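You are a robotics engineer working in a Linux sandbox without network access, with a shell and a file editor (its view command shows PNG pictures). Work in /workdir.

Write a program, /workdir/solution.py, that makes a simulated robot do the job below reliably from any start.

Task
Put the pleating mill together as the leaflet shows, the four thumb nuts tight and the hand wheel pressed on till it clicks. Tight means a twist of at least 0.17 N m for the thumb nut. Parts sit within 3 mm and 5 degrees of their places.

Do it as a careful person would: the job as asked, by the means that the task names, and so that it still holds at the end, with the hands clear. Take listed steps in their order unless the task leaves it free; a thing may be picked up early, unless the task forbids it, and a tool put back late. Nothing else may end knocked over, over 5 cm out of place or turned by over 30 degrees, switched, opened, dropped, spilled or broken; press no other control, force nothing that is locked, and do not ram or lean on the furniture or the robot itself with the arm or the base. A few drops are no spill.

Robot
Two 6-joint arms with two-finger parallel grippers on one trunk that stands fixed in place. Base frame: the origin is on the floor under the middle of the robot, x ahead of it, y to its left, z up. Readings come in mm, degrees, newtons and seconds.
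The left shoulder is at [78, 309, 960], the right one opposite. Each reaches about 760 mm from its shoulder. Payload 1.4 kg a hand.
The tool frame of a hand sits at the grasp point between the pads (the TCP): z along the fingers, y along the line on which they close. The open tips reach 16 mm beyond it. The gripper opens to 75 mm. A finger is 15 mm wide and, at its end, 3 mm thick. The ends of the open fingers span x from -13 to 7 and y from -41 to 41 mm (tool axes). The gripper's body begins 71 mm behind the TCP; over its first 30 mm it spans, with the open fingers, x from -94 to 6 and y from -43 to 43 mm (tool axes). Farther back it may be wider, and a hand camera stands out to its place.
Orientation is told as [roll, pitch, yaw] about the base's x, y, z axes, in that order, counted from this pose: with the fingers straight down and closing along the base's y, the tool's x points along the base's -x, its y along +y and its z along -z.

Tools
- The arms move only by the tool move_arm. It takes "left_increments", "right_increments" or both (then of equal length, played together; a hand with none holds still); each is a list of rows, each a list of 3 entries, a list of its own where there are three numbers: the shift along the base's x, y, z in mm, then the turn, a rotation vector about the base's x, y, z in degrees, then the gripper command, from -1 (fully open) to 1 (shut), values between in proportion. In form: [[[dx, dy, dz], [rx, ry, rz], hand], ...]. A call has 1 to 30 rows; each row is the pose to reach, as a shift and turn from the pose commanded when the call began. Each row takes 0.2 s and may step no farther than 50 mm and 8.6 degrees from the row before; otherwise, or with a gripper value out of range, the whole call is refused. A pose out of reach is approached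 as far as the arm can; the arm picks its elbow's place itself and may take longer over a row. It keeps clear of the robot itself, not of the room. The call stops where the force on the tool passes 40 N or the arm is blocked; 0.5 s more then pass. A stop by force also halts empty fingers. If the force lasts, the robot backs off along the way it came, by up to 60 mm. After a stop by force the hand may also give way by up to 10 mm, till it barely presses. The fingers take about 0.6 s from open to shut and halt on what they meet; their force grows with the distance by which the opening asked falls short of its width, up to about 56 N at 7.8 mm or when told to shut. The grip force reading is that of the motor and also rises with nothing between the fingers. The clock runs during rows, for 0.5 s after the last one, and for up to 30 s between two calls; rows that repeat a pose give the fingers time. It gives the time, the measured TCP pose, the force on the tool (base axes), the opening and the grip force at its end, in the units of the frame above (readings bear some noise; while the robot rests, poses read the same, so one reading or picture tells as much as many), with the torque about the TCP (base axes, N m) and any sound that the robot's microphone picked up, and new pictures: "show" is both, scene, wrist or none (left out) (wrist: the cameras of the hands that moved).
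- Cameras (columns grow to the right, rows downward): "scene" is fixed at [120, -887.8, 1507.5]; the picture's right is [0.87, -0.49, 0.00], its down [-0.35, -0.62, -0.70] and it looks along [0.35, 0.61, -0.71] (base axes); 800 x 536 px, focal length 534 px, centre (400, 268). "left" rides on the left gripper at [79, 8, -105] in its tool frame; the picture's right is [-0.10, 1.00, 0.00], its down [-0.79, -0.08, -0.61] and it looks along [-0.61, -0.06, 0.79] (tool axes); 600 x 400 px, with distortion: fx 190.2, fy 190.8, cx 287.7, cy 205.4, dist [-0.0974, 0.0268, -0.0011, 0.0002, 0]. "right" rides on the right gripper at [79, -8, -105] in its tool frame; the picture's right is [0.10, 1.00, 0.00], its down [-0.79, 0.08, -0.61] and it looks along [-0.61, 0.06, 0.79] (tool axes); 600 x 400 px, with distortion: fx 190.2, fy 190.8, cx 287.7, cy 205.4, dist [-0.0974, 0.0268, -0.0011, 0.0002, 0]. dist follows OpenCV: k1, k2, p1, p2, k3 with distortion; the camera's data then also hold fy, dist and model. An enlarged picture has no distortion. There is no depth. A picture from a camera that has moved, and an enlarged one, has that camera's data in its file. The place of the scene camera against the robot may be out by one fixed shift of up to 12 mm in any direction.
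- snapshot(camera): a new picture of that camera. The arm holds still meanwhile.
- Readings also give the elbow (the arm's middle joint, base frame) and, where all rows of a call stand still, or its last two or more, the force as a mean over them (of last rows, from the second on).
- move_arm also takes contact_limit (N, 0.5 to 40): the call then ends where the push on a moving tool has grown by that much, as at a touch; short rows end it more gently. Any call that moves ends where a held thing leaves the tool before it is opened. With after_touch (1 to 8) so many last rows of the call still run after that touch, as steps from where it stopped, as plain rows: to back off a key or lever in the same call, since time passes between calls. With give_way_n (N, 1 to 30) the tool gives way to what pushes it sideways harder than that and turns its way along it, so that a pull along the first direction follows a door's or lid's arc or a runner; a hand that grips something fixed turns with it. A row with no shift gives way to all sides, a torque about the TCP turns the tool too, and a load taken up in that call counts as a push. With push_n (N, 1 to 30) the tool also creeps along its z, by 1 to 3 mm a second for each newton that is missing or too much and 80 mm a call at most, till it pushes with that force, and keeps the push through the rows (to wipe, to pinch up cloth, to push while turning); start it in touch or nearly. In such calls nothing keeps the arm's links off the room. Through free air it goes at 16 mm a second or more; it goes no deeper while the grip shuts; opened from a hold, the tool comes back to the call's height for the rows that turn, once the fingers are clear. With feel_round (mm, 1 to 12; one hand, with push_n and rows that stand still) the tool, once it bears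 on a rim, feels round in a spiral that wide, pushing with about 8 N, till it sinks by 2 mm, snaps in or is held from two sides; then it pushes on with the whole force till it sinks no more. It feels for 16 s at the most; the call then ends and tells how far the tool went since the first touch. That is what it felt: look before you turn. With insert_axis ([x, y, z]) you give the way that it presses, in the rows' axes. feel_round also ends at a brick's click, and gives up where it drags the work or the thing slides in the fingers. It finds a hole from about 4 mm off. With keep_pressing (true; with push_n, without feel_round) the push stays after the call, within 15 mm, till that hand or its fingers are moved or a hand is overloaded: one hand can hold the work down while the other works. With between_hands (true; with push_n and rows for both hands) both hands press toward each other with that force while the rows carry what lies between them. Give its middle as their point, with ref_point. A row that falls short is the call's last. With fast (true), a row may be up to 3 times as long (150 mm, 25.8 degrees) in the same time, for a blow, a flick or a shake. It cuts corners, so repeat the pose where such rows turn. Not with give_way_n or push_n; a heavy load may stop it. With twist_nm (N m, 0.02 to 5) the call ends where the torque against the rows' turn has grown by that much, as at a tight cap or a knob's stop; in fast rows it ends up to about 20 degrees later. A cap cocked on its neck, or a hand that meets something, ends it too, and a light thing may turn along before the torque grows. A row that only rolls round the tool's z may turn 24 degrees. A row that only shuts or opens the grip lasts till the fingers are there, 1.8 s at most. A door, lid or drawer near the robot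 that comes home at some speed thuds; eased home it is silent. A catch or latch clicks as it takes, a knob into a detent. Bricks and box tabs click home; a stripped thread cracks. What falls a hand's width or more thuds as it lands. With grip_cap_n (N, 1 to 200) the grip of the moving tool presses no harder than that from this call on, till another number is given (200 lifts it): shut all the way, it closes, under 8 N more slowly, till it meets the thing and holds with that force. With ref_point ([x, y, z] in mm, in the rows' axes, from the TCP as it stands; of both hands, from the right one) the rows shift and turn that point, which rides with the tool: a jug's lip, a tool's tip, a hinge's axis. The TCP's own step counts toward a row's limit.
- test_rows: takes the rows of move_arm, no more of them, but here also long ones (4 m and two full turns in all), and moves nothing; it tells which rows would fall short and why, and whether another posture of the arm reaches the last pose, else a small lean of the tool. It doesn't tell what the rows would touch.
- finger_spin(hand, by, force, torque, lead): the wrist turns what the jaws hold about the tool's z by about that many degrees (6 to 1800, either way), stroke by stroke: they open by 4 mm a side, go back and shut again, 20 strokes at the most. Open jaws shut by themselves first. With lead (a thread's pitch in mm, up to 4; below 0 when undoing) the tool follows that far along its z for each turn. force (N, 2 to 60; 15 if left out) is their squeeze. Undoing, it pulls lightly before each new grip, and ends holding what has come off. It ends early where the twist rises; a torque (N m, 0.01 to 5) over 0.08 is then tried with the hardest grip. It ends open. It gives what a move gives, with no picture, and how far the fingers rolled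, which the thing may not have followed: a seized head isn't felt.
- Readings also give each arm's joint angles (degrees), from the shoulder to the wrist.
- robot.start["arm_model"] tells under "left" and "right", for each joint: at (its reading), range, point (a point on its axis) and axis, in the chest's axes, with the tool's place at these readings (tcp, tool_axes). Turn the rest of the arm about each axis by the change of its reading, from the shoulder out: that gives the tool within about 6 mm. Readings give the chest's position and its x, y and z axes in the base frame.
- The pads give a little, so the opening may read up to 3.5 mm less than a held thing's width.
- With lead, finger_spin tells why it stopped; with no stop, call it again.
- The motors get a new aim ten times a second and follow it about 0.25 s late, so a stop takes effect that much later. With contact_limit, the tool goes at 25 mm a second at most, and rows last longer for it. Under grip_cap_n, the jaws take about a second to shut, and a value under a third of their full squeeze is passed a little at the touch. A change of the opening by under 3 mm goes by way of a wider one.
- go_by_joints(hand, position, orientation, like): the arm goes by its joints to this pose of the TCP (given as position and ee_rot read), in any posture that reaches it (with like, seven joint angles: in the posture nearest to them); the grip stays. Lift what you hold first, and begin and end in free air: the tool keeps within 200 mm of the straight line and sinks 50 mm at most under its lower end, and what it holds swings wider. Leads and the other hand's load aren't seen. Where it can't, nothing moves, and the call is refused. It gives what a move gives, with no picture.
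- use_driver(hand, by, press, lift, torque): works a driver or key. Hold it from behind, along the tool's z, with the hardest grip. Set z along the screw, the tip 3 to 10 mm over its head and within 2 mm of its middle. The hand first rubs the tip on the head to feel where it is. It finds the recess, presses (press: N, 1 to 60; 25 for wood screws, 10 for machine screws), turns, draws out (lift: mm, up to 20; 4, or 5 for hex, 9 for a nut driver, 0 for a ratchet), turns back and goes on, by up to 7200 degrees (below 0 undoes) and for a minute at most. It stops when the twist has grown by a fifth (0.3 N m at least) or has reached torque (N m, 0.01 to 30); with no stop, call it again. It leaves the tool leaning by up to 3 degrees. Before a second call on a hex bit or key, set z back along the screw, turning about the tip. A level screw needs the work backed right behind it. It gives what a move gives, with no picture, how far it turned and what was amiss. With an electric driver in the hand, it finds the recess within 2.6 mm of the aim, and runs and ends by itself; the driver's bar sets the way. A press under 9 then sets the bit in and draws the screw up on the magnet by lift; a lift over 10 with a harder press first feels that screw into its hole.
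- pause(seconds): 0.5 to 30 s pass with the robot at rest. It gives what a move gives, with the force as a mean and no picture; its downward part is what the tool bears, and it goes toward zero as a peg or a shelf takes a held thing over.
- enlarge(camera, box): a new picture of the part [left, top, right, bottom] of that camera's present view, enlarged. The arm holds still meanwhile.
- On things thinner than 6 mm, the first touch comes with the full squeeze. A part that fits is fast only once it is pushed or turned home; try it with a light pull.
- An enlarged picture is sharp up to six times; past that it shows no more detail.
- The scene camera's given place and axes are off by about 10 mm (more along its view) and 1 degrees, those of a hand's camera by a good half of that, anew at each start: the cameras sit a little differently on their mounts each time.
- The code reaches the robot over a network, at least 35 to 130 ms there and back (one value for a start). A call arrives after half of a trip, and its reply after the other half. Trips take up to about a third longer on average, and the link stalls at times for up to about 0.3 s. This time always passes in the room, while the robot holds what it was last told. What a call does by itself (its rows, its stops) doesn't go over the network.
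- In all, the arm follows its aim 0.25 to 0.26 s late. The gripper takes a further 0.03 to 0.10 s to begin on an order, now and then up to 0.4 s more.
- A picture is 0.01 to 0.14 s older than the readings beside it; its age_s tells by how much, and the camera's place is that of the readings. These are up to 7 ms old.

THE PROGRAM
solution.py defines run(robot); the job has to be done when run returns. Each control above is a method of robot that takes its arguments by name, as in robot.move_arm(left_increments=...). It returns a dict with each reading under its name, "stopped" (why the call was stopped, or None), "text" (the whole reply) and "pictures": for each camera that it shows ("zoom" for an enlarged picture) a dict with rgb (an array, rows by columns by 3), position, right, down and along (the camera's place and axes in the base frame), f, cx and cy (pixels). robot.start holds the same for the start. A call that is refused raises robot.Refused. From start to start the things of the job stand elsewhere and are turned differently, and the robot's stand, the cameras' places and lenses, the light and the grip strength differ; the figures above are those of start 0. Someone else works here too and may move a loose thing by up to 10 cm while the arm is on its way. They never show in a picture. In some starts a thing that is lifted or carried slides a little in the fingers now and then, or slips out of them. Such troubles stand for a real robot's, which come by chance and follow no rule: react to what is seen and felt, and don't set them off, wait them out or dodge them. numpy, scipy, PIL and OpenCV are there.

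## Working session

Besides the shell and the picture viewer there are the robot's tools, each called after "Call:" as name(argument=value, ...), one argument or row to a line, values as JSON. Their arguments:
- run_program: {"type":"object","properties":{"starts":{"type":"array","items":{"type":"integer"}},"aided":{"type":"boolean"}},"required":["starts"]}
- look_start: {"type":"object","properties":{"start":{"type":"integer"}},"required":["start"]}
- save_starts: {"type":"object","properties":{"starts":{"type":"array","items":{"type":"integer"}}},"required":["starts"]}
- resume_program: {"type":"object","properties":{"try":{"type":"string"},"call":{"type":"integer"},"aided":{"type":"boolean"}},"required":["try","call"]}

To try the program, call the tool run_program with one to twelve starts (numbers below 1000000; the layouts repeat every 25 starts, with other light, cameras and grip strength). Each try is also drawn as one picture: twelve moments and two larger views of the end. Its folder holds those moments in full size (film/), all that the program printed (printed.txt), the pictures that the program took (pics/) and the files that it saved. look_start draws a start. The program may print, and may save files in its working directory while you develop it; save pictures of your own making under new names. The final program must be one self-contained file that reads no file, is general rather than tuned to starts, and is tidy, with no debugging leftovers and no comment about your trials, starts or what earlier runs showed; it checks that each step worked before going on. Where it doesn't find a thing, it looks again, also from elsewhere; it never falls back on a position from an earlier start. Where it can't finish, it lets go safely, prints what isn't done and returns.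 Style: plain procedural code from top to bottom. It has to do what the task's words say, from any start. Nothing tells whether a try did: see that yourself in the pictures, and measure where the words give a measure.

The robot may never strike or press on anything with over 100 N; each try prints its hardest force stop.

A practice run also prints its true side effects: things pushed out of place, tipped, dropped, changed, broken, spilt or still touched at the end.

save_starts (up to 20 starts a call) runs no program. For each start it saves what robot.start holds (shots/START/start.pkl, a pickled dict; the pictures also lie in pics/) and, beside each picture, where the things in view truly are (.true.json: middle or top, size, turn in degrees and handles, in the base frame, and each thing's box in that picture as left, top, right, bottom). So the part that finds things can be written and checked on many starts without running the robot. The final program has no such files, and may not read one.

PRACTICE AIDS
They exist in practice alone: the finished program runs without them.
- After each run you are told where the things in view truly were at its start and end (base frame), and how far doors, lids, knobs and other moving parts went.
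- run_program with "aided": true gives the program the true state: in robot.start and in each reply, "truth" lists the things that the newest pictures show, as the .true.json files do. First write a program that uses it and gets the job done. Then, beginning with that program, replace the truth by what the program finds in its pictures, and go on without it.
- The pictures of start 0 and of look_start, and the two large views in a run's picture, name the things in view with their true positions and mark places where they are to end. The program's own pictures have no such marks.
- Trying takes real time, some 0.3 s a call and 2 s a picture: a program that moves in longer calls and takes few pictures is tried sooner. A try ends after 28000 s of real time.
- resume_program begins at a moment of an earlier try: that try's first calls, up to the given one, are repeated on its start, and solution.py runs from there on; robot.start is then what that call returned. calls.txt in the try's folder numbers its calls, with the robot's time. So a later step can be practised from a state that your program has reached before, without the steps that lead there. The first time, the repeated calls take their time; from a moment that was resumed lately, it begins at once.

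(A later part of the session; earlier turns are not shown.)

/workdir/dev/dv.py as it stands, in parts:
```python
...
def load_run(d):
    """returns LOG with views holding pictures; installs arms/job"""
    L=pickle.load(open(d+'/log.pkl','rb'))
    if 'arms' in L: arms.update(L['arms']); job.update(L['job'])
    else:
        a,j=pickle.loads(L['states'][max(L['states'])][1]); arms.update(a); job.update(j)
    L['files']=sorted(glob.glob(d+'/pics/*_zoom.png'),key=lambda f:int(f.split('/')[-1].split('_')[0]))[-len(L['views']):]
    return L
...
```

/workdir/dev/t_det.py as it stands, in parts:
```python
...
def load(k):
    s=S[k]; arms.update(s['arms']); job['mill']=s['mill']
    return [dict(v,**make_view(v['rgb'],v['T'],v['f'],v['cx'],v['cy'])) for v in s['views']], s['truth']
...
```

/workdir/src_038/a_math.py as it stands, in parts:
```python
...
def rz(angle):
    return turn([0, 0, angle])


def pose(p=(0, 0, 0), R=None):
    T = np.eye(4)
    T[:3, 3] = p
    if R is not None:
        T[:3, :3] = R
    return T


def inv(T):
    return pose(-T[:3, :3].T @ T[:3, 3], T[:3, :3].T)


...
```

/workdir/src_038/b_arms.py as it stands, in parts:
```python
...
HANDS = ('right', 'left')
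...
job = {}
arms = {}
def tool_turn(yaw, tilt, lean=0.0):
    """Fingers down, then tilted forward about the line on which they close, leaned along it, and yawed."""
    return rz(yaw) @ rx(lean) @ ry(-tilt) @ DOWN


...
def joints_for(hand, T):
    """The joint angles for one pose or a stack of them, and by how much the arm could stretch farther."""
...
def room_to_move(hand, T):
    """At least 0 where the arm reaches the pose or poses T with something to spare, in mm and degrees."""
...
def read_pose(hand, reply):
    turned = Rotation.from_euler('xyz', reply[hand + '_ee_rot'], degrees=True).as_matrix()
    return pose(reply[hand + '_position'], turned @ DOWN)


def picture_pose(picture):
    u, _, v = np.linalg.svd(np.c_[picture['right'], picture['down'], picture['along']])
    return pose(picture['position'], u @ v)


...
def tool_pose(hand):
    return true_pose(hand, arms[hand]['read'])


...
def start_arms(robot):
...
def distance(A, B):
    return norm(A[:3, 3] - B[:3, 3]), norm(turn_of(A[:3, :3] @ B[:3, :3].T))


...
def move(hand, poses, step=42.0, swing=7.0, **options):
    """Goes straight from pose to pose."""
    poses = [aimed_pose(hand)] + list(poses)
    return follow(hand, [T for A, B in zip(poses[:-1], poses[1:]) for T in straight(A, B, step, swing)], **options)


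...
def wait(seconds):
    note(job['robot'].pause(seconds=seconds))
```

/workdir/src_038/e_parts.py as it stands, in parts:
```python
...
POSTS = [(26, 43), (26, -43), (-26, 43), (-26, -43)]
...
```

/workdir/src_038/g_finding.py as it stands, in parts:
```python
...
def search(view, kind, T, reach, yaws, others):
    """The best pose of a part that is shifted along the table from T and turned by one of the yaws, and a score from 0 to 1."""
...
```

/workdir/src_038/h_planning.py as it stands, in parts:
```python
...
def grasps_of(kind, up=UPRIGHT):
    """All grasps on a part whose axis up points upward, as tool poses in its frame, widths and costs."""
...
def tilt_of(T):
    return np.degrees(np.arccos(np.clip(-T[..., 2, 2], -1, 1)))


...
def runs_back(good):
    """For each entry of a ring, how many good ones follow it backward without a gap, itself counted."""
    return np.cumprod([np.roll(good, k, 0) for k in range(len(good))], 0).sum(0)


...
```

```bash
cd /workdir; cat > dev/t_osc.py <<'E'
exec(open('/workdir/dev/dv.py').read())
np.set_printoptions(precision=1)
rows=[]
for f in sorted(glob.glob('runs/03[0-8]_*/log.pkl')):
    try: L=pickle.load(open(f,'rb'))
    except Exception: continue
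    prev=None
    for n,(name,k,r,text) in enumerate(L['calls']):
        if name=='enlarge': continue
        if name=='pause' and prev:
            for h in HANDS:
                if h+'_increments' in prev[0]:
                    A,B=read_pose(h,prev[1]),read_pose(h,r); q,s=joints_for(h,B)
                    rows.append((f[5:-8],n+1,h,s,distance(A,B)[0],bool(prev[0].get('fast')),q))
        prev=(k,r) if name=='move_arm' else None
pickle.dump(rows,open('/tmp/osc.pkl','wb'))
for fast in (0,1):
  for a,b in ((-50,8),(8,12),(12,16),(16,20),(20,25),(25,30),(30,40),(40,60),(60,400)):
    d=np.array([r[4] for r in rows if a<=r[3]<b and r[5]==fast])
    if len(d): print(fast,a,b,len(d),np.percentile(d,[50,75,90,100]))
for r in sorted(rows,key=lambda r:-r[4])[:25]: print(r[0],r[1],r[2],round(r[3]),round(r[4],1),r[5],r[6])
E
python dev/t_osc.py
```

```text
0 -50 8 23 [1.1 2.  5.7 9.3]
0 8 12 4 [0.7 1.6 3.  3.9]
0 12 16 22 [0.2 0.7 1.4 2.4]
0 16 20 64 [0.3 0.6 0.8 3. ]
0 20 25 84 [0.2 0.5 1.  2. ]
0 25 30 142 [0.3 0.6 1.  2.4]
0 30 40 366 [0.2 0.5 1.  4.1]
0 40 60 808 [0.2 0.4 0.8 3.2]
0 60 400 1362 [0.2 0.4 0.7 9.8]
1 -50 8 3 [7.4 7.6 7.7 7.8]
1 8 12 17 [0.3 0.9 1.4 5.7]
1 12 16 40 [ 0.5  1.1  1.8 14.7]
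1 16 20 57 [0.4 0.6 1.  2. ]
1 20 25 97 [0.4 0.8 1.3 2.2]
1 25 30 52 [0.3 0.6 1.  2.5]
1 30 40 44 [0.4 0.8 1.3 1.8]
1 40 60 44 [0.4 0.6 1.2 2.2]
1 60 400 54 [0.2 0.6 0.7 8.9]
038_start18 988 right 13 14.7 True [ 23.3  62.4  39.1  78.8  49.  -88.8]
038_start15 280 left 155 9.8 False [ 44.7  38.1 105.    3.2 121.1  33.8]
033_start125 116 right 0 9.3 False [ 11.4  84.   13.8  70.6  73.6 -74.2]
035_start60 1202 right 110 8.9 True [  24.6   32.3   89.8   49.4   82.5 -107.1]
038_start18 752 right 3 7.8 True [ 22.8  68.3  27.1  71.3  56.2 -59.8]
038_start18 784 right 4 7.4 True [ 22.9  68.8  28.5  69.6  56.2 -60.7]
033_start125 93 right 0 5.9 False [ 11.1  81.3  17.5  69.5  73.2 -75.1]
033_start100 106 right 0 5.9 False [ 10.8  80.5  17.8  66.3  72.6 -75. ]
038_start18 734 right 10 5.7 True [ 23.2  65.   36.9  65.1  57.2 -60.2]
033_start100 92 right 0 4.8 False [ 10.9  81.5  18.3  66.7  72.3 -74.9]
038_start18 726 right 16 4.4 True [ 23.2  61.7  42.2  61.9  57.8 -60.1]
036_start259 231 left 33 4.1 False [12.3 61.3 55.2 24.3 97.3  8.7]
038_start16 925 right 12 3.9 False [-83.8  69.7  38.5  85.9  70.   42. ]
031_start61 139 right 59 3.2 False [31.2 40.5 69.1 37.4 93.8  3.2]
033_start100 110 right 4 3.0 False [ 10.9  70.5  28.4  61.9  72.6 -75. ]
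038_start17 545 left 19 3.0 False [40.  58.4 44.8 53.9 87.5 -0.9]
037_start281 223 right 288 2.7 False [ -22.6   39.5  141.4  -57.3   61.1 -104.8]
038_start19 820 right 28 2.5 True [  14.9   55.6   51.8   75.4   74.6 -107.1]
035_start58 184 right 38 2.4 False [ 24.8  57.5  58.   59.2  76.6 -62. ]
038_start17 696 left 13 2.4 False [ 37.9  60.4  39.1  65.  125.8  63.3]
035_start236 195 right 57 2.4 False [ -3.1  43.9  68.2  43.5 108.9  79.4]
033_start125 33 left 80 2.4 False [ 59.6  41.   78.6  24.8 113.6 -53.1]
032_start61 102 right 30 2.4 False [ 17.5  59.9  52.8  40.   75.7 -74.9]
038_start18 243 left 133 2.3 False [ 37.1  33.6  97.8  22.  105.6  35.7]
031_start54 1099 right 27 2.2 True [ 33.6  55.5  50.8  69.1  73.8 -83.9]
```

```bash
cd /workdir; grep -h ' mill \[ *[45][0-9][0-9]\.' runs/03[3568]_*/say.txt /dev/null | awk '{print $5,$6,$7}' | tr -d '[' | awk '{printf "%d %d\n", ($1+12)/25, ($2+1010)/20}' | sort | uniq -c | awk '{print $1, $2*25+5, $3*20-1000}'; cat > dev/t_stroke.py <<'E'
exec(open('/workdir/dev/dv.py').read())
def say(*a): pass
L=load_run('runs/038_start18')
for h in HANDS: arms[h]['errors'][:10]=0; arms[h]['shift']=np.zeros(3)
G=grasps_of('thumb nut')[0]
tl=tilt_of(G)
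for mx,my in ((505,20),(555,20),(555,-30),(555,-80),(555,-130),(505,-80)):
    print(mx,my)
    for x,y in POSTS:
        out=[]
        for thr in (8,14,18):
            best=[]
            for h in HANDS:
                for t in range(0,49,4):
                    g=G[np.argmin(np.abs(tl-t)+np.abs(G[:,2,3]-20)*.1+(G[:,2,0]<0)*0+(G[:,0,2]<0)*50)]
                    for flip in (0,):
                        tools=np.array([pose([mx+x,my+y,731+100.6],rz(yaw))@g for yaw in range(0,360,4)])
                        best.append((2*(runs_back(room_to_move(h,tools)>thr).max()-1),h[0],t))
            m=max(best); ok=[b for b in best if b[0]>=.8*m[0]]
            out.append('%d%s%d (%d%s%d)'%(*m,*min(ok,key=lambda b:b[2])) if m[0]>0 else 'none')
        print('  ',x,y,out)
E
python dev/t_stroke.py
```

```text
3 505 -180
3 505 -140
9 505 -80
1 505 -40
5 505 20
6 555 -180
5 555 -140
505 20
   26 43 ['74l48 (62l20)', '74l48 (62l24)', '72l48 (58l24)']
   26 -43 ['70r48 (58r28)', '68r48 (58r32)', '66r48 (58r32)']
   -26 43 ['110l8 (110l4)', '106l12 (106l8)', '106l8 (106l8)']
   -26 -43 ['94r12 (94r12)', '82r44 (74r12)', '80r44 (74r16)']
555 20
   26 43 ['62l48 (52l36)', '60l48 (48l36)', '58l48 (48l36)']
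   26 -43 ['56r48 (48r40)', '52r48 (44r40)', '52r48 (44r40)']
   -26 43 ['76l48 (62l20)', '74l48 (64l24)', '72l48 (60l24)']
   -26 -43 ['70r48 (58r28)', '68r48 (60r32)', '66r48 (58r32)']
555 -30
   26 43 ['54l48 (46l40)', '52l48 (44l40)', '50l48 (40l40)']
   26 -43 ['64r48 (56r36)', '60r48 (52r36)', '60r48 (48r36)']
   -26 43 ['68l48 (56l28)', '68l48 (56l32)', '64l48 (54l32)']
   -26 -43 ['78r48 (68r20)', '74r48 (62r20)', '74r48 (62r24)']
555 -80
   26 43 ['58r48 (52r40)', '56r48 (50r40)', '54r48 (46r40)']
   26 -43 ['68r48 (60r32)', '66r48 (56r32)', '66r48 (54r32)']
   -26 43 ['72r48 (58r24)', '70r48 (60r28)', '70r48 (56r28)']
   -26 -43 ['96r12 (96r12)', '84r28 (78r12)', '80r48 (76r16)']
555 -130
   26 43 ['66r48 (54r32)', '62r48 (50r32)', '62r48 (52r36)']
   26 -43 ['74r48 (66r28)', '70r48 (62r28)', '70r48 (58r28)']
   -26 43 ['80r48 (68r16)', '76r48 (68r20)', '76r48 (64r20)']
   -26 -43 ['110r8 (110r8)', '106r8 (106r8)', '104r8 (104r8)']
505 -80
   26 43 ['72r48 (62r28)', '70r48 (58r28)', '68r48 (60r32)']
   26 -43 ['92r12 (92r12)', '82r36 (68r12)', '80r48 (72r16)']
   -26 43 ['108r8 (108r8)', '94r12 (94r12)', '88r16 (88r12)']
   -26 -43 ['112r4 (112r0)', '110r0 (110r0)', '108r0 (108r0)']
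```

```bash
cd /workdir; grep 'thumb nut' runs/038_start16/say.txt | grep 'confirm\|forget\|recheck' | cut -c1-130 | head -30; cat src/g_finding.py
```

```text
  84 c49 v21 confirm thumb nut [468.44 -82.75 720.  ] (0, 0, 1) -0.00 0.54 [0.54 1.   1.  ]
  84 c50 v22 confirm thumb nut [ 753.94 -228.48  720.05] (0, 0, 1) -0.00 0.57 [0.57 1.   1.  ]
 112 c65 v31 confirm thumb nut [385.38 106.26 719.96] (0, 0, 1) 0.00 0.44 [0.44 1.   1.  ]
 112 c66 v32 confirm thumb nut [346.05 -27.76 720.18] (0, 0, 1) 0.00 0.50 [0.5 1.  1. ]
 699 c436 v175 recheck thumb nut [ 1.52  5.23  1.05 -0.01 -0.    0.  ] 0.33 [0.35 1.   0.94]
 712 c442 v177 recheck thumb nut [-1.88  1.04  1.53 -0.01  0.    0.  ] 0.51 [0.53 1.   0.97]
 894 c560 v221 recheck thumb nut [-10.4    1.72  -0.02  -0.    -0.    -0.  ] 0.00 [0. 1. 0.]
 894 c560 v221 forget thumb nut [345.68 -21.49 722.77]
 903 c565 v223 confirm thumb nut [341.56 -98.69 719.98] (0, 0, 1) -0.00 0.53 [0.24 1.   1.  ]
 915 c568 v224 recheck thumb nut [-0.   -0.81 -0.11  0.01 -0.01 -0.  ] 0.52 [0.52 1.   1.  ]
 918 c570 v225 recheck thumb nut [ 2.53  3.42 -0.98 -0.01  0.01  0.  ] 0.31 [0.31 1.   1.  ]
1100 c676 v245 recheck thumb nut [-0.65 -1.44  0.33 -0.01 -0.01  0.  ] 0.50 [0.5  1.   0.99]
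1102 c678 v246 recheck thumb nut [-1.1   0.78 -1.65 -0.03 -0.05  0.  ] 0.34 [0.34 1.   1.  ]
1304 c804 v268 recheck thumb nut [ 1.4   4.79  0.82 -0.    0.01 -0.  ] 0.47 [0.53 1.   0.89]
1307 c806 v269 recheck thumb nut [-0.71  1.81  2.06  0.01 -0.02  0.  ] 0.23 [0.23 1.   1.  ]
1338 c821 v272 recheck thumb nut [-5.98  2.49 -0.23 -0.01 -0.01 -0.  ] 0.58 [0.58 1.   1.  ]
1340 c823 v273 recheck thumb nut [ 2.25 -5.3   3.78  0.01 -0.   -0.  ] 0.36 [0.36 1.   1.  ]
1345 c825 v274 recheck thumb nut [-0.51  2.32 -0.5   0.    0.01  0.  ] 0.46 [0.46 1.   1.  ]
1348 c827 v275 recheck thumb nut [ 2.18 -0.12  0.21 -0.   -0.   -0.  ] 0.36 [0.36 1.   1.  ]
1517 c910 v293 recheck thumb nut [ 1.97 -6.   -1.65 -0.02  0.01  0.  ] 0.47 [0.47 1.   1.  ]
1534 c917 v293 forget thumb nut [ 714.91 -284.91  718.4 ]
1540 c921 v295 confirm thumb nut [ 756.22 -257.67  720.11] (0, 0, 1) 0.00 0.40 [0.32 1.   1.  ]
# ---------------------------------------------------------------- finding the parts
# A thing has a kind, a pose T and a state: loose, held, placed or fixed.

KINDS = {  # how many, colour, after how many degrees it looks the same again
    'rack': (1, 'wood', 360),
    'top plate': (1, 'red', 180),
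    'spring': (4, 'blue', 0),
    'side guide': (2, 'green', 180),
    'pressure bar': (2, 'gold', 180),
    'feed block': (1, 'wood', 180),
    'tray': (1, 'white', 180),
    'thumb nut': (4, 'black', 0),
    'cheek': (2, 'grey', 180),
    'steel roller': (1, 'grey', 360),
    'brass roller': (1, 'gold', 180),
    'hand wheel': (1, 'black', 360),
}
ON_RACK = {'steel roller': (0, 0, 23), 'brass roller': (57.5, 0, 25), 'hand wheel': (-62, 0, 26.5)}
UPRIGHT = (0, 0, 1)
FALLEN = {  # the axes that may point up once a part has fallen over
    'cheek': [(0, 1, 0), (1, 0, 0), (0, 0, -1)], 'feed block': [(0, 1, 0), (1, 0, 0)], 'side guide': [(0, 1, 0)], 'pressure bar': [(0, 1, 0)],
    'tray': [(0, 1, 0), (1, 0, 0), (0, 0, -1)], 'spring': [(1, 0, 0)], 'thumb nut': [(1, 0, 0), (0, 0, -1)], 'hand wheel': [(0, -1, 0), (0, 1, 0)]}
SURVEY = [('right', 490, -150, 24), ('right', 490, -440, 24), ('right', 400, -460, 10), ('right', 400, -130, 10),
          ('left', 400, 200, 10), ('left', 490, 150, 24), ('left', 490, 340, 24), ('left', 350, 330, 3), ('left', 350, 40, 3),
          ('right', 350, -290, 3), ('right', 540, -300, 32), ('right', 470, -580, 20), ('left', 520, 60, 32)]


def up_of(T):
    """The axis of a part that points up."""
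    return tuple(int(share) for share in np.round(T[2, :3] / np.abs(T[2, :3]).max() / 1.999))


def rest_pose(kind, up):
    """The pose of a part that lies on the plane z = 0 with this axis up, its middle over the origin."""
    R = rx(180) if up[2] < 0 else turn(90 * np.cross(up, UPRIGHT))
    corners = SHAPES[kind]['corners'] @ R.T
    return pose(-np.r_[(corners.min(0) + corners.max(0))[:2] / 2, corners[:, 2].min()], R)


def settled(kind, T):
    """The pose into which a part that is set down leaning falls."""
    rest, corners = rest_pose(kind, up_of(T)), apply(T, SHAPES[kind]['corners'])
    return pose([*apply(T, inv(rest)[:3, 3])[:2], corners[:, 2].min()], rz(yaw_of(T @ inv(rest)))) @ rest


def solids(things):
    return [(SHAPES[thing['kind']], thing['T']) for thing in things]


def corners_of(thing):
    return apply(thing['T'], SHAPES[thing['kind']]['corners'])


def things_of(kind, *states):
    return [thing for thing in job['things'] if thing['kind'] == kind and (not states or thing['state'] in states)]


def others_than(*things):
    return [other for other in job['things'] if other['state'] != 'held' and all(other is not thing for thing in things)]


def missing_kinds():
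    return [kind for kind in KINDS if len(things_of(kind)) < KINDS[kind][0]]


def silhouette(view, things, grow=0):
    mask = np.zeros(view['rgb'].shape[:2], np.uint8)
    for shape, T in things:
        for corners in shape['hulls']:
            points = apply(T, corners)
            if np.all((points - view['T'][:3, 3]) @ view['T'][:3, 2] > 10):
                cv2.fillConvexPoly(mask, cv2.convexHull(np.round(project(view, points) * 8).astype(np.int32)), 1, shift=3)
    return (cv2.dilate(mask, np.ones((2 * grow + 1,) * 2)) if grow else mask) > 0


def pixels_per_mm(view, p):
    return view['f'] / norm(p - view['T'][:3, 3])


def busy_mask(view):
    """Where there are edges, as opposed to the bare table."""
    return np.clip(2.5 * cv2.blur(edge_strength(view)[0].max(0).clip(0), (5, 5)), 0, 1)


def likeness(view, kind, T, others):
    """How well the colours bear out that a part of this kind is at T: it fills its outline and ends there."""
    colour, part = KINDS[kind][1], [(SHAPES[kind], T)]
    mask, grow = colour_mask(view, colour), int(3 * pixels_per_mm(view, T[:3, 3])) + 2
    inside = silhouette(view, part) & ~silhouette(view, view['hand'] + [other for other in others if other[0] is not SHAPES['rack']], 2)
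    around = silhouette(view, part, 2 * grow) & ~silhouette(view, part, grow)
    cover = mask[inside].mean() if inside.sum() > 30 else 0.6
    stray = (busy_mask(view) if colour == 'grey' else mask) * ~silhouette(view, view['hand'] + others, 2 * grow)
    spill = stray[around].mean() if around.any() else 0
    return min((cover + 0.35 * (colour == 'white')) / 0.6, 1) * (1 - spill)


def share_in_sight(view, shape, T, others):
    facing = ~hidden(view['T'][:3, 3], outline(view, shape['edges'], T)[0], [(shape, T)])
    return len(seen_edges(view, shape, T, others)) / max(facing.sum(), 1)


def spread_on_table(view, T, around):
    """The stiffness of a fit that lets a part slide and turn on the table but not tip; its height shows only from close by."""
    R, close = np.kron(np.eye(2), T[:3, :3]), norm(T[:3, 3] - view['T'][:3, 3]) < 225
    return R.T @ np.diag(1 / np.square([6, 6, 3 if close else 1, 0.3, 0.3, around])) @ R


def search(view, kind, T, reach, yaws, others):
    """The best pose of a part that is shifted along the table from T and turned by one of the yaws, and a score from 0 to 1."""
    shape, step = SHAPES[kind], max(reach / 7, 1.5)
    others = [other for other in others if norm(other[1][:2, 3] - T[:2, 3]) < 250]
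    slack = int(np.clip(0.8 * step * pixels_per_mm(view, T[:3, 3]), 2, 7))
    poses = [pose(T[:3, 3], rz(yaw) @ T[:3, :3]) for yaw in yaws]
    T, _ = best_match(view, shape, poses, grid(span(reach, step), span(reach, step), [0]), others, slack)
    reaches = np.maximum(np.array([2.5, 2, 1.5, 1, 0.7, 0.5, 0.3]) * slack, 2)
    T = fit_shape([view], shape, T, spread_on_table(view, T, 8 if len(yaws) > 1 else 0.1), others, reaches)[0]
    share = edge_support(view, shape, T, others)
    job['why'] = (share, share_in_sight(view, shape, T, others), likeness(view, kind, T, others))  # dev
    return T, share * min(share_in_sight(view, shape, T, others) / 0.6, 1) * likeness(view, kind, T, others)


def search_near(view, kind, T, others, reach=8):
    return search(view, kind, T, reach, span(reach, 4) if KINDS[kind][2] or lean_of(T) > 20 else [0], others)


def places_of(view, kind, fallen):
    """Where else the view has the colour of this kind. A part that has fallen may also lie on the base or the rack."""
    count, colour, _ = KINDS[kind]
    size = np.ptp(SHAPES[kind]['corners'], axis=0)
    grounds = things_of('base') * (colour != 'red') + things_of('rack') * (colour != 'wood') if fallen else []
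    mask = colour_mask(view, colour) * ~silhouette(view, view['hand'] + solids(others_than(*grounds)), 4)
    mask, count = (mask * busy_mask(view), 24) if colour == 'grey' else (mask, count + 2)
    places = peaks_on_plane(view, mask, TABLE + 0.6 * size[2], size.max() / 2, 0.12, count)
    for p in places:
        p[2] = TABLE
        for ground in grounds:
            low, high = np.sort(apply(inv(ground['T']), [p]) - SHAPES[ground['kind']]['hulls'][0], 0)[[0, -1]]
            p[2] += (high - low)[2] * np.all(low[:2] * high[:2] < 0)
    return places


def stray_edges(view, shape, T):
    """How much of an edge the picture shows within a part's outline where the part has none."""
    scale, plain = pixels_per_mm(view, T[:3, 3]), np.uint8(silhouette(view, [(shape, T)]) & ~silhouette(view, view['hand'], 3))
    size, plain = np.sqrt(plain.sum() + 1), cv2.erode(plain, np.ones((2 * int(2 * scale) + 3,) * 2))
    for pixel in outline(view, shape['edges'][seen_edges(view, shape, T)], T)[1]:
        cv2.circle(plain, np.int32(pixel), int(1.8 * scale) + 2, 0, -1)
    return np.sum(edge_strength(view)[0].max(0).clip(0) * plain) / size


def search_rests(view, kind, p, fallen, found=()):
    """The best pose and score of a part that stands near p or, if it may have fallen, lies there in any way."""
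    shape, others = SHAPES[kind], solids(others_than())
    for up in [UPRIGHT] + FALLEN.get(kind, []) * fallen:
        yaws = np.arange(0, max(KINDS[kind][2], 1) if up == UPRIGHT else 360, 10.0)
        found += (search(view, kind, shifted(rest_pose(kind, up), p), 6 + np.ptp(shape['corners'], axis=0).max() / 5, yaws, others),)
    plain = fallen and KINDS[kind][2] == 180
    return max(found, key=lambda one: one[1] * np.exp(0.12 * (up_of(one[0]) == UPRIGHT) - (plain and 0.1 * stray_edges(view, shape, one[0]))))


def look_at(hand, kind, T, around=14):
    corners = apply(T, SHAPES[kind]['corners'])
    return look(hand, box_corners(corners.min(0) - [around, around, 0], corners.max(0) + [around, around, 0]))


def reaches_into(thing, other):
    return penetrates(SHAPES[other['kind']], apply(inv(other['T']) @ thing['T'], SHAPES[thing['kind']]['edges'][None, :, :3]), 3)[0]


def is_taken(kind, T):
    """Whether a thing is known to be at this place, or a part there would overlap with the mill or with one of its own kind."""
    part = {'kind': kind, 'T': T}
    firm = things_of('base') + things_of(kind, 'loose') + [thing for thing in job['things'] if thing['state'] == 'placed']
    return (any(norm(thing['T'][:3, 3] - T[:3, 3]) < 14 for thing in others_than())
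            or any(reaches_into(part, thing) or reaches_into(thing, part) for thing in firm))


def confirm(hand, kind, T, fallen):
    """Takes a closer look at a candidate, and adds it to the things if it holds up."""
    view, corners = look_at(hand, kind, T, 28), apply(T, SHAPES[kind]['corners'])
    T, score = search_near(view, kind, T, solids(others_than()), 5)
    if fallen:
        T, score = search_rests(view, kind, np.r_[corners.mean(0)[:2], corners[:, 2].min()], fallen, ((T, score),))
    say('confirm', kind, T[:3, 3], up_of(T), yaw_of(T), score, np.array(job['why']))  # dev
    if score < 0.31 or is_taken(kind, T):
        return
    job['things'].append({'kind': kind, 'T': T, 'state': 'fixed' if kind == 'rack' else 'loose'})
    for name, p in ON_RACK.items() if kind == 'rack' else ():
        if name in missing_kinds() and (not fallen or search_near(view, name, T @ pose(p), solids(others_than()))[1] > 0.25):
            job['things'].append({'kind': name, 'T': T @ pose(p), 'state': 'loose'})


def find_in_view(hand, fallen):
    view = look_wide(hand)
    for kind in KINDS:
        if kind in missing_kinds() and (fallen or kind not in ON_RACK):
            found = [search_rests(view, kind, p, fallen) for p in places_of(view, kind, fallen)]
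            for T, score in sorted(found, key=lambda one: -one[1]):
                if score > 0.18 and kind in missing_kinds() and not is_taken(kind, T):
                    say('candidate', kind, T[:3, 3], score)  # dev
                    confirm(hand, kind, T, fallen)


def survey(fallen, near=None):
    """Looks over the table till every part is found, first where one was last known to be."""
    stops = [(hand, pose([x, y, 985], tool_turn(0, tilt))) for hand, x, y, tilt in SURVEY]
    if near is not None:
        hand = min(HANDS, key=lambda hand: norm(arm_axis(hand)[:2] - near[:2]))
        poses = viewpoints(hand, np.r_[near[:2], TABLE], (290, 340, 400), (0, 12, 24, 36, 48))
        stops.sort(key=lambda stop: norm(apply(stop[1], [-40, 0, 240])[:2] - near[:2]))
        stops = [(hand, T) for T in poses[np.argsort(tilt_of(poses) + 0.2 * poses[:, 2, 3] + 20 * poses[:, 0, 0])[:1]]] + stops
    for hand, T in stops:
        if missing_kinds():
            travel(hand, T, FULL_OPENING)
            wait(0.5)
            find_in_view(hand, fallen)
```

View /workdir/runs/038_start16/film.png

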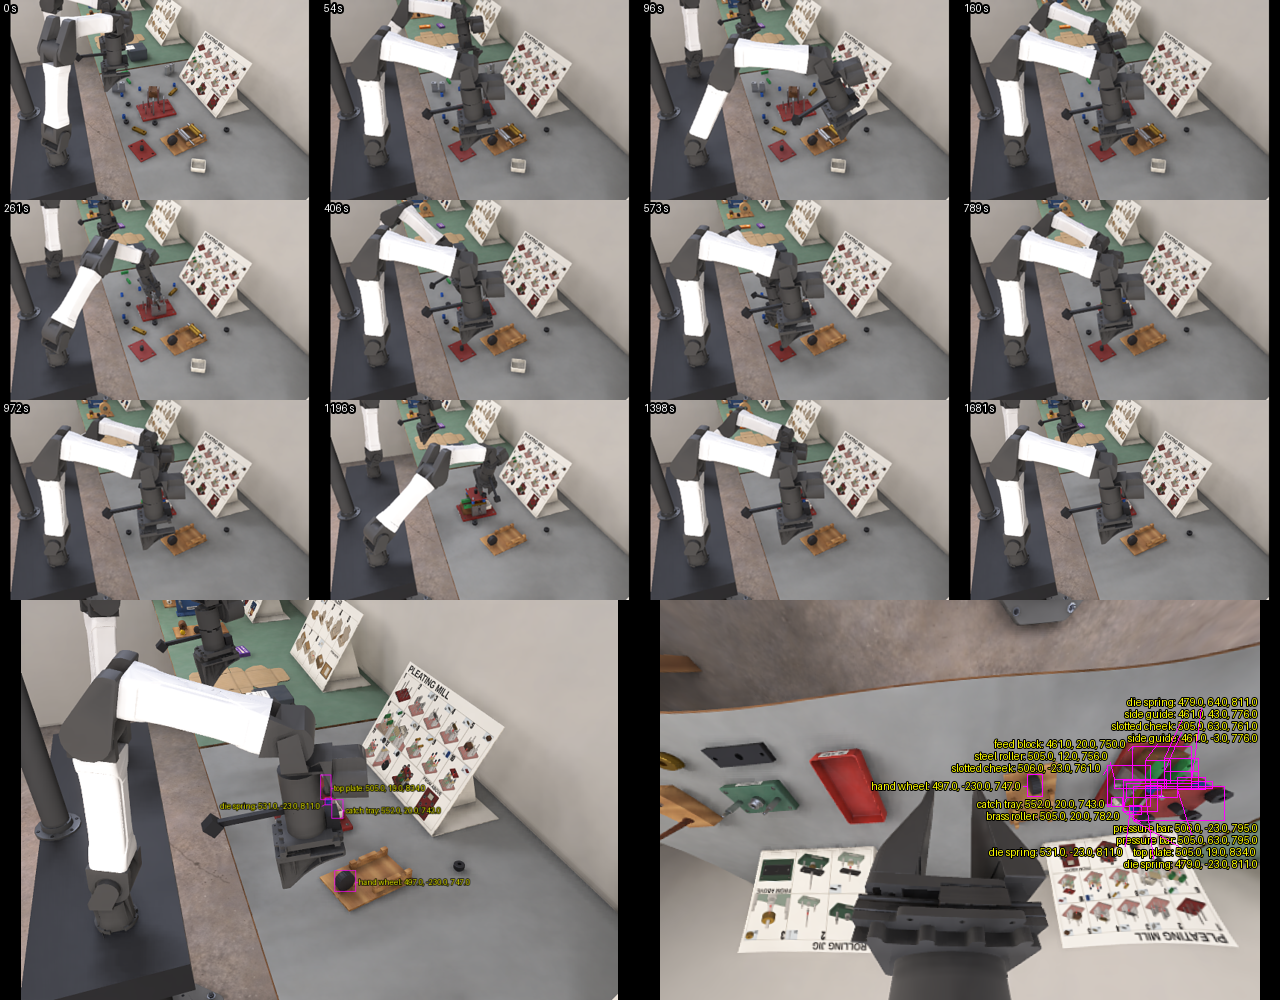

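```bash
cd /workdir; grep -H 'PUSH' runs/*/say.txt | grep -v 'PUSH tray\|e+19' | cut -c1-170 | head; python - <<'E'
import glob,re,numpy as np
seen={}
for f in sorted(glob.glob('runs/0[23][0-9]_*/say.txt')):
    lay=int(re.search(r'start(\d+)',f).group(1))%25
    th=[]
    for l in open(f):
        if 'MARK' in l: break
        m=re.search(r'confirm ([a-z ]+) \[(.*?)\].*\) \S+ (\S+) \[',l)
        if m and float(m.group(3))>.31:
            p=np.array(m.group(2).split(),float); th.append((round(min(np.hypot(p[0]-60,p[1]-s) for s in (300,-300))),m.group(1),p[:2].round().astype(int).tolist()))
    if len(th)>10: seen[lay]=sorted(th)[::-1][:3]
for k in sorted(seen): print(k,seen[k])
E
grep -n 'FINGERS\|PALMS\|GRIPPER_BODY' src/*.py | head -5; sed -n '/^def finger_shape/,/^PALMS/p' src/*.py | head -40
```

```text
runs/036_start252/say.txt: 716 c475 v189 PUSH pressure bar right [-61.83 -20.05   0.  ] [725.44 -84.23 736.3 ] 48.00 5.61 -9.80
runs/036_start252/say.txt: 752 c488 v192 PUSH pressure bar right [-63.53  13.76   0.  ] [ 707.21 -112.31  737.77] 40.00 18.38 -12.35
runs/036_start252/say.txt:1102 c693 v256 PUSH spring right [-49.77 -41.81   0.  ] [433.21  15.34 741.08] 8.00 35.26 -19.20
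runs/036_start255/say.txt:1779 c1052 v378 PUSH spring right [-48.37 -43.42   0.  ] [338.36 -51.12 741.1 ] 8.00 115.74 -19.20
runs/036_start255/say.txt:2031 c1181 v416 PUSH spring right [-49.   -42.71   0.  ] [405.66   3.17 741.19] 8.00 64.03 -19.20
runs/036_start259/say.txt:1806 c1104 v333 PUSH thumb nut right [-63.5 -13.9   0. ] [ 607.5  -180.16  741.57] 24.00 28.95 -18.60
runs/036_start259/say.txt:1844 c1117 v336 PUSH thumb nut right [-63.57 -13.54   0.  ] [ 545.09 -195.22  741.14] 8.00 27.58 -19.20
runs/036_start259/say.txt:1881 c1129 v339 PUSH thumb nut right [-64.   -11.34   0.  ] [ 517.67 -217.49  741.11] 8.00 58.77 -19.20
runs/036_start259/say.txt:1918 c1141 v342 PUSH thumb nut right [-64.44  -8.53   0.  ] [ 492.5  -241.34  741.23] 8.00 87.30 -19.20
runs/036_start259/say.txt:1956 c1153 v345 PUSH thumb nut right [-64.73  -5.96   0.  ] [ 451.04 -264.01  741.24] 8.00 110.33 -19.20
0 [(674, 'thumb nut', [729, -377]), (646, 'cheek', [639, -13]), (643, 'thumb nut', [672, -104])]
1 [(661, 'feed block', [660, 22]), (601, 'pressure bar', [654, -209]), (556, 'pressure bar', [554, -45])]
2 [(676, 'pressure bar', [703, -91]), (636, 'side guide', [626, -10]), (612, 'tray', [598, -593])]
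3 [(642, 'thumb nut', [646, -39]), (638, 'tray', [682, -445]), (619, 'cheek', [649, -111])]
4 [(665, 'spring', [702, 129]), (625, 'tray', [642, -73]), (573, 'pressure bar', [608, 132])]
5 [(652, 'cheek', [665, -57]), (601, 'cheek', [613, 66]), (577, 'pressure bar', [556, 5])]
6 [(670, 'cheek', [677, -39]), (621, 'thumb nut', [659, -135]), (601, 'feed block', [654, 204])]
7 [(695, 'pressure bar', [689, 6]), (631, 'pressure bar', [672, -147]), (608, 'side guide', [654, 168])]
8 [(659, 'spring', [647, 1]), (656, 'cheek', [675, -72]), (565, 'thumb nut', [617, -207])]
9 [(656, 'side guide', [661, 37]), (648, 'spring', [648, -27]), (645, 'cheek', [687, -151])]
10 [(641, 'pressure bar', [663, 81]), (628, 'tray', [672, -159]), (620, 'feed block', [666, 169])]
11 [(662, 'cheek', [710, 174]), (623, 'pressure bar', [631, 52]), (569, 'cheek', [561, 30])]
12 [(633, 'cheek', [651, -72]), (592, 'pressure bar', [584, 23]), (531, 'side guide', [584, 210])]
13 [(640, 'pressure bar', [677, -133]), (629, 'cheek', [686, 235]), (584, 'pressure bar', [578, -31])]
14 [(654, 'spring', [642, 2]), (626, 'thumb nut', [677, -192]), (623, 'thumb nut', [628, 44])]
15 [(664, 'side guide', [717, 202]), (657, 'thumb nut', [716, -280]), (652, 'pressure bar', [663, -50])]
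16 [(698, 'thumb nut', [754, -228]), (639, 'cheek', [697, 349]), (616, 'spring', [666, 193])]
17 [(654, 'pressure bar', [665, 52]), (618, 'tray', [652, -124]), (575, 'feed block', [616, 155])]
18 [(655, 'pressure bar', [662, 42]), (642, 'cheek', [671, -101]), (624, 'thumb nut', [680, -226])]
19 [(597, 'feed block', [642, 166]), (568, 'side guide', [562, -34]), (534, 'spring', [537, 61])]
src/e_parts.py:184:FINGERS = {side: finger_shape(side) for side in (-1, 1)}
src/e_parts.py:185:GRIPPER_BODY = block_shape([-94, -43, -92], [6, 43, -67])
src/e_parts.py:186:PALMS = {hand: palm_shape(hand) for hand in HANDS}
src/e_parts.py:190:    return [(FINGERS[side], T @ pose([0, side * opening / 2, 0])) for side in (-1, 1)]
src/f_calibration.py:11:    view.update(tool=tool, T=tool @ camera_mount(view['by']), hand=finger_things(tool, view['opening']) + [(GRIPPER_BODY, tool)])
def finger_shape(side):
    """One finger with its pad at y = 0; each cut gives z, the back edge's x, its inner and outer y, and the ridge's y."""
    shape = new_shape()
    cuts = [np.array([[6, 0, z], [x, inner, z], [x, outer, z], [6, ridge, z]]) * [1, side, 1] for z, x, inner, outer, ridge in FINGER_CUTS]
    add_loop(shape, cuts[0], gap=4)
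    for lower, upper in zip(cuts[:-1], cuts[1:]):
        add_solid(shape, np.vstack([lower, upper]))
        for a, b in zip(lower, upper):
            add_line(shape, a, b, gap=4)
    add_loop(shape, cuts[-1], gap=6)
    return shape


def palm_shape(hand):
    """The gripper's body, the wrist and the camera on its stalk."""
    shape, y = new_shape(), 8 * SIDE[hand]
    add_box(shape, [-94, -43, -92], [6, 43, -71], gap=7)
    add_rod(shape, [-44, 0, -200], 108, 32, gap=8)
    add_box(shape, [-15, y - 7, -134], [75, y + 7, -120], gap=7)
    add_box(shape, [72, y - 13, -138], [104, y + 13, -106], gap=7)
    return shape


SHAPES = {
    'base': base_shape(),
    'rack': rack_shape(),
    'cheek': cheek_shape(),
    'steel roller': roller_shape([(33, 53, 5.0), (-33, -57, 5.0), (-57, -68, 3.9)]),
    'brass roller': roller_shape([(33, 53, 6.5), (-33, -53, 6.5)]),
    'feed block': drilled_shape((55.6, 58, 36), grid([-14, 14], [-23, 23]), 3.0),
    'side guide': drilled_shape((46, 12, 16), [(-14, 0), (14, 0)], 3.0),
    'tray': tray_shape(),
    'pressure bar': drilled_shape((70, 18, 12), [(-26, 0), (26, 0)], 4.75),
    'spring': spring_shape(),
    'top plate': plate_shape(),
    'thumb nut': nut_shape(),
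    'hand wheel': wheel_shape(),
}
FINGERS = {side: finger_shape(side) for side in (-1, 1)}
GRIPPER_BODY = block_shape([-94, -43, -92], [6, 43, -67])
```

```bash
cd /workdir; grep -n -A3 '^FINGER_CUTS' src/e_parts.py; sed -n '/^def box_grasps/,/^def tilt_of/p' src/h_planning.py; cat dev/hooks.py; cat dev/x_right.py; cat build.py; cat dev/t_plan.py
```

```text
131:FINGER_CUTS = [(16, -5.5, 0, 2.4, 2.4), (-20, -37.5, 1.4, 7.5, 10.7), (-32, -48.5, 2.1, 9.5, 16), (-45, -65, 3, 11, 21.6),
132-               (-56, -101, 5, 14, 24.5), (-72, -103, 5, 15, 25)]
133-
134-
def box_grasps(middle, half, axis, up):
    """Tool poses that close on the box along this axis from above, and what speaks against each."""
    y = np.eye(3)[axis]
    frame = pose(middle, np.c_[np.cross(y, up), y, up])
    a, width, b = np.abs(frame[:3, :3].T @ half) * [1, 2, 1]
    face = grid(np.linspace(-a, a, int(a) + 1), [0], np.linspace(-b, b, int(b * (1 if a else 2)) + 1))
    heights = np.arange(max(-b - 9, b - 26) + 1.5, b - 3, 2.5) if b or up[2] else [-7.5, -5, -3, -1.5]
    choices = grid(span(a + 3, 6 if a > 8 else 3), heights, span(48, 4), [0, 180])
    poses = np.array([pose([u, 0, w], tool_turn(0, tilt) @ rz(flip)) @ pose([0, 0, -16]) for u, w, tilt, flip in choices])
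    x, _, z = np.einsum('nji,npj->inp', poses[:, :3, :3], face - poses[:, None, :3, 3])
    touch = (x > -7.5) & (x < 6) & (np.abs(z) < 16)
    count = np.maximum(touch.sum(1), 1)
    mid_x, mid_z = (x * touch).sum(1) / count, (z * touch).sum(1) / count
    spread = np.sqrt((touch * ((x - mid_x[:, None]) ** 2 + (z - mid_z[:, None]) ** 2)).sum(1) / count)
    depth = np.minimum(16 - mid_z, 1.3 * np.minimum(6 - mid_x, mid_x + 7.5))
    keep = (spread > 1.6) & (depth > 2.4) & (choices[:, 2] * np.cos(np.radians(choices[:, 3])) > -38)
    return frame @ poses[keep], np.full(keep.sum(), width), 10 / spread[keep] + 14 / depth[keep] + max(width - 60, 0) / 2 + 1.5 * (axis == 0 and 0 < b < 10)


def grasps_of(kind, up=UPRIGHT):
    """All grasps on a part whose axis up points upward, as tool poses in its frame, widths and costs."""
    key, shape = (kind, up), SHAPES[kind]
    if key not in GRASPS:
        found = [box_grasps(middle, np.array(half), 'xyz'.index(axis), np.array(up, float))
                 for middle, half, axes in GRIP_BOXES[kind] for axis in axes if not up['xyz'.index(axis)]]
        poses, widths, costs = (np.concatenate(column) for column in zip(*found))
        if kind == 'top plate':
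            poses, widths, costs = np.concatenate([spin @ poses for spin in SPINS[:18]]), np.tile(widths, 18), np.tile(costs, 18)
        lever = poses[:, :3, 3] + 8 * poses[:, :3, 2] - shape['corners'].mean(0)
        costs = costs + 0.04 * norm(np.cross(lever, up))
        lowest = ((poses[:, :3, :3] @ FINGERS[1]['hulls'][0].T + poses[:, :3, 3:]).transpose(0, 2, 1) @ up).min(1)
        costs[lowest < (shape['corners'] @ up).min() + 2.5] = np.inf
        keep = np.zeros(len(poses), bool)
        for width in np.unique(widths):
            points, rows = hand_points('right', width + 3.5), np.flatnonzero((widths == width) & np.isfinite(costs))
            points = np.c_[points[points[:, 2] > -75, :3], np.ones(np.sum(points[:, 2] > -75))]
            for some in np.array_split(rows, len(rows) // 500 + 1):
                keep[some] = ~penetrates(shape, (poses[some, :3] @ points.T).transpose(0, 2, 1), -1.2)
        GRASPS[key] = poses[keep], widths[keep], costs[keep]
    return GRASPS[key]


def tilt_of(T):


# ---- development hooks
import pickle, time, traceback, copy, base64, zlib
np.set_printoptions(precision=2, suppress=True, linewidth=200)
LOG = {'views': [], 'states': {}, 'calls': []}
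_T0 = time.time()
_SAY = open('say.txt', 'w')
def say(*a):
    print('%4.0f c%d v%d' % (job['reply']['t'], len(LOG['calls']) + LOG.get('first', 0), len(LOG['views'])), *[('%.2f' % x if isinstance(x, (float, np.floating)) else x) for x in a], file=_SAY, flush=True)
def _slim(x):
    if isinstance(x, dict): return {k: _slim(v) for k, v in x.items() if k not in ('robot', 'last', 'pictures', 'tone', 'hsv', 'strength', 'hand', 'text', 'truth', 'arm_model') and not (k == 'rgb' and 'dist' not in x)}
    if isinstance(x, list): return [_slim(v) for v in x]
    return copy.deepcopy(x)
def mark(name):
    n = len(LOG['calls']) + LOG.get('first', 0)
    slim = {h: dict({k: v for k, v in a.items() if k != 'skin'}, lens=dict(a['lens'], rgb=np.zeros((400, 600, 0), 'u1'))) for h, a in arms.items()}
    LOG['states'][n] = (name, pickle.dumps((slim, {k: (_slim(v) if k == 'reply' else v) for k, v in job.items() if k not in ('robot', 'last')})))
    say('MARK', name)
    pickle.dump(LOG, open('log.pkl', 'wb'))
class _Robot:
    def __init__(self, robot):
        self._r, self.start, self.Refused = robot, robot.start, robot.Refused
    def __getattr__(self, name):
        def call(**k):
            reply = getattr(self._r, name)(**k)
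            LOG['calls'].append((name, dict(k), _slim(reply), reply.get('text')))
            if name != 'enlarge' and (reply.get('stopped') or reply.get('heard')): say('!!', name, reply.get('stopped'), reply.get('heard'))
            return reply
        return call
_enlarged = enlarged
def enlarged(hand, box):
    v = _enlarged(hand, box)
    m = {k: v[k] for k in ('T', 'f', 'cx', 'cy', 'by', 'joints', 'opening', 'tool')}
    m.update(t=job['reply']['t'], n=len(LOG['views']), truth=job['last'].get('truth'), drift=v['drift'], things=copy.deepcopy(job.get('things', [])), held=copy.deepcopy(arms[hand]['held']), mill=job.get('mill'), fits=[])
    LOG['views'].append(m); v['n'] = m['n']
    return v
_fit_shape = fit_shape
def fit_shape(views, shape, T, *a, **k):
    r = _fit_shape(views, shape, T, *a, **k)
    name = [n for n, s in SHAPES.items() if s is shape]
    for v in views:
        if name and 'n' in v: LOG['views'][v['n']]['fits'].append((name[0], r[0], r[1], T))
    return r
_run = run
def run(robot):
    robot = _Robot(robot)
    try:
        if 'RESUME' in globals():
            a, j = pickle.loads(zlib.decompress(base64.b64decode(RESUME[1])))
            arms.update(a); job.update(j); job['robot'] = robot; LOG['first'] = RESUME[0]
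            resumed()
        else:
            _run(robot)
    except Exception:
        traceback.print_exc(); traceback.print_exc(file=_SAY)
    LOG.update(arms=arms, job={k: v for k, v in job.items() if k not in ('robot', 'reply', 'last')})
    pickle.dump(LOG, open('log.pkl', 'wb'))
    print('wall %.0f cpu %.0f views %d' % (time.time() - _T0, time.process_time(), len(LOG['views'])))
    _SAY.close()
# harness: tips parts over on the table and practises standing them up again
def assemble():
    rng = np.random.default_rng(int(job['reply']['t'] * 1e3) % 99991)
    for kind in RIGHT_KINDS:
        seat = pose([p for k, p in STEPS if k == kind][-1])
        mark('tip ' + kind)
        for thing in job['things']:
            if thing.pop('hid', 0): thing['state'] = 'loose'
        picked = False
        for attempt in range(3):
            if 'last seen' in job: find_again()
            plan = plan_step(kind, seat) if things_of(kind, 'loose') else None
            if plan is None or plan['cost'] > 25: break
            picked = pick(plan)
            if picked: break
            if arms[plan['hand']]['held'] is not None: set_aside(plan['hand'])
        if not picked: continue
        hand, thing = plan['hand'], plan['thing']
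        for other in things_of(kind, 'loose'): other.update(state='fixed', hid=1)
        places = sorted(free_places(thing, {hand}), key=lambda p: -p[0])
        x, y = places[0]
        best = None
        for k in range(400):
            axis = rz(rng.uniform(0, 360))[:, 0] if not KINDS[kind][2] or kind == 'tray' else np.array([rng.choice([-1, 1.0]), 0, 0])
            T = pose([x, y, TABLE + 45], rz(rng.uniform(0, 360)) @ turn(axis * rng.uniform(55, 75))) @ inv(thing['grip'])
            if room_to_move(hand, T) > 10 and tilt_of(T) < 58 and headroom(T, load_points(hand), height_maps(others_than()), (2,))[0, 0] > 0:
                best = T; break
        if best is None:
            set_aside(hand); continue
        travel(hand, best)
        was = arms[hand]['opening']
        set_opening(hand, min(thing['width'] + 25, 75)); wait(0.5); set_opening(hand, was)
        say('DROP', kind, held_solid(hand)[1][:3, 3])
        set_aside(hand)
        result = 'FAILED'
        for attempt in range(6):
            if 'last seen' in job: find_again()
            if not things_of(kind, 'loose'): result = 'LOST'; break
            thing = things_of(kind, 'loose')[0]
            if up_of(thing['T']) == UPRIGHT and attempt == 0: result = 'FELL UPRIGHT'; break
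            plan = plan_step(kind, seat)
            if plan is None: result = 'NO PLAN'; break
            hand = plan['hand']
            say('PLAN', kind, hand, up_of(thing['T']), plan.get('askew'), plan['cost'], plan['width'], plan['grasp'][:3, 3], [(T[:3, 3], round(tilt_of(T))) for T in plan['tools']], np.array(plan['openings']))
            upright = up_of(thing['T']) == UPRIGHT
            if not pick(plan):
                thing['shunned'] = thing.get('shunned', []) + [plan['tools'][0]]
            elif upright:
                result = 'RIGHTED %d' % attempt
            else:
                put_down(hand, plan['tools'][1] @ inv(plan['grasp']), plan['openings'][1])
            if arms[hand]['held'] is not None: set_aside(hand)
            if 'RIGHTED' in result: break
        say('RESULT', kind, result); print(kind, result, end='; ')
    job['done'] = 20
RIGHT_KINDS = ['spring', 'thumb nut', 'side guide', 'pressure bar', 'spring', 'thumb nut']
"""python build.py [final] [stop=N] [from=RUNDIR:CALL] [extra dev files...] -> solution.py"""
import glob, sys, re, pickle, zlib, base64
final = 'final' in sys.argv
opts = dict(a.split('=') for a in sys.argv[1:] if '=' in a)
text = '\n\n'.join(open(f).read().strip('\n') + '\n' for f in sorted(glob.glob('/workdir/src/[a-z]_*.py')))
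if final:
    text = ''.join(l for l in text.splitlines(True) if not l.rstrip().endswith('# dev'))
else:
    text += '\nSTOP = %s\ndef resumed(): assemble()\n' % opts.get('stop', 99)
    for f in sys.argv[1:]:
        if '=' not in f: text += '\n\n' + open(f).read()
    if 'from' in opts:
        d, n = opts['from'].split(':')
        L = pickle.load(open(glob.glob('/workdir/runs/%s*/log.pkl' % d)[0], 'rb'))
        print({k: v[0] for k, v in L['states'].items()})
        text += '\nRESUME = (%d, %r)\n' % (int(n), base64.b64encode(zlib.compress(L['states'][int(n)][1])))
    text += open('/workdir/dev/hooks.py').read()
compile(text, 'solution.py', 'exec')
open('/workdir/solution.py', 'w').write(text)
print(len(text.splitlines()), 'lines')
exec(open('dev/dv.py').read())
import json,os
def say(*a): pass
NAME={'die spring':'spring','slotted cheek':'cheek','catch tray':'tray'}
MILL={0:(555.5,-180),1:(505.5,-180),2:(505.5,-180),3:(505.5,-80),4:(505.5,20),5:(505.5,-130),6:(505.5,-80),7:(505.5,-80),8:(505.5,-80),9:(505.5,-80),10:(505.5,-80),11:(555.5,-130)}
NUTS={0:[(671,-104),(726,-379),(362,-248),(399,-163)],1:[(439,-327),(386,-261),(446,-97),(364,-317)]}
def truth_of(layout):
    T={}
    for c in ['scene','left','right']:
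        for t in json.load(open(f'shots/{layout}/pics/000_{c}.true.json'))['things']: T[(t['name'],tuple(t['centre']))]=t
    return list(T.values())
STEPS=[('cheek',(0,43,0)),('cheek',(0,-43,0)),('steel roller',(0,0,23.7)),('brass roller',(0,0,49.1)),('feed block',(-44,0,0)),('side guide',(-44,23,36)),('side guide',(-44,-23,36)),('tray',(47.4,0,0)),('pressure bar',(0,43,58)),('pressure bar',(0,-43,58))]+[('spring',(x,y,70)) for x,y in POSTS]+[('top plate',(0,0,90))]+[('thumb nut',(x,y,94.4)) for x,y in POSTS]+[('hand wheel',(0,-66,23.7))]
def setup(k,mill=None):
    for h in HANDS: arms[h]={'errors':np.zeros(19),'shift':np.zeros(3),'held':None}
    job['mill']=pose([*(mill or MILL[k]),BASE_TOP]); job['things']=[{'kind':'base','T':job['mill'],'state':'fixed'}]
    for t in truth_of(k):
        kind=NAME.get(t['name'],t['name'])
        if kind=='steel roller':
            T=pose([*t['centre'][:2],TABLE],rz(t['yaw']-5))
            job['things']+=[{'kind':'rack','T':T,'state':'fixed'}]+[{'kind':n,'T':T@pose(p),'state':'loose'} for n,p in ON_RACK.items()]
        elif kind not in ON_RACK:
            job['things'].append({'kind':kind,'T':pose([*t['centre'][:2],TABLE],rz(t['yaw']+90)),'state':'loose'})
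    for p in NUTS.get(k,[]): job['things'].append({'kind':'thumb nut','T':pose([*p,TABLE]),'state':'loose'})
    job['table']=table_map()
def show(kind,p,t):
    s=''
    for T,o in zip(p['tools'],p['openings']):
        s+=' | %s tilt%2.0f lean%3.0f yaw%4.0f room%3.0f open%2.0f'%(T[:3,3].round().astype(int),tilt_of(T),np.degrees(np.arcsin(T[2,1])),np.degrees(np.arctan2(-T[0,1],T[1,1])),room_to_move(p['hand'],T),o)
    print('%-12s %s %s c%4.1f w%2.0f g%s'%(kind,'DIR' if 'place' in p else 'rel',p['hand'][0],p['cost'],p['width'],p['grasp'][:3,3].round().astype(int)),s,'%.0fs'%t,flush=True)
if len(sys.argv)>1:
  for k in map(int,sys.argv[1:]):
    setup(k); print('layout',k,MILL[k])
    for kind,p in STEPS:
        if not things_of(kind,'loose'): continue
        for _ in range(3):
            t=time.time(); plan=plan_step(kind,pose(p))
            if plan is None:
                print(kind,'NO PLAN',[(x['T'][:2,3],yaw_of(x['T'])) for x in things_of(kind,'loose')]); things_of(kind,'loose')[0].update(T=job['mill']@pose(p),state='placed'); break
            if os.environ.get('ALL') or kind=='tray' or plan['cost']>22 or plan.get('askew'): show(kind,plan,time.time()-t)
            if kind=='tray' and 'place' in plan: print('   pitch',turn_of(plan['place']))
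            th=plan['thing']
            if 'place' in plan: th.update(T=job['mill']@pose(p),state='placed'); break
            th.update(T=plan['tools'][1]@inv(plan['grasp']),relays=th.get('relays',0)+1)
```

```bash
cd /workdir; cat > dev/x_cam.py <<'E'
def _run2(robot):
    start_arms(robot); job['done'] = 20
    from PIL import Image
    for k, (yaw, tilt) in enumerate(((-30, 50), (30, 0), (-30, 0))):
        move('right', [pose([400, -420, 1050], tool_turn(yaw, tilt))]); wait(1)
        p = robot.snapshot(camera='scene')['pictures']['scene']
        c = (tool_pose('right') @ arms['right']['mount'])[:3, 3]
        v = inv(picture_pose(p)) @ np.r_[c, 1]; u = p['f'] * v[:2] / v[2] + [p['cx'], p['cy']]
        z = robot.enlarge(camera='scene', box=[int(u[0] - 66), int(u[1] - 44), int(u[0] + 66), int(u[1] + 45)])['pictures']['zoom']
        pickle.dump((z, tool_pose('right'), arms['right']['mount']), open('cam%d.pkl' % k, 'wb'))
run = _run2
E
python build.py dev/x_cam.py
```

```text
2433 lines
```

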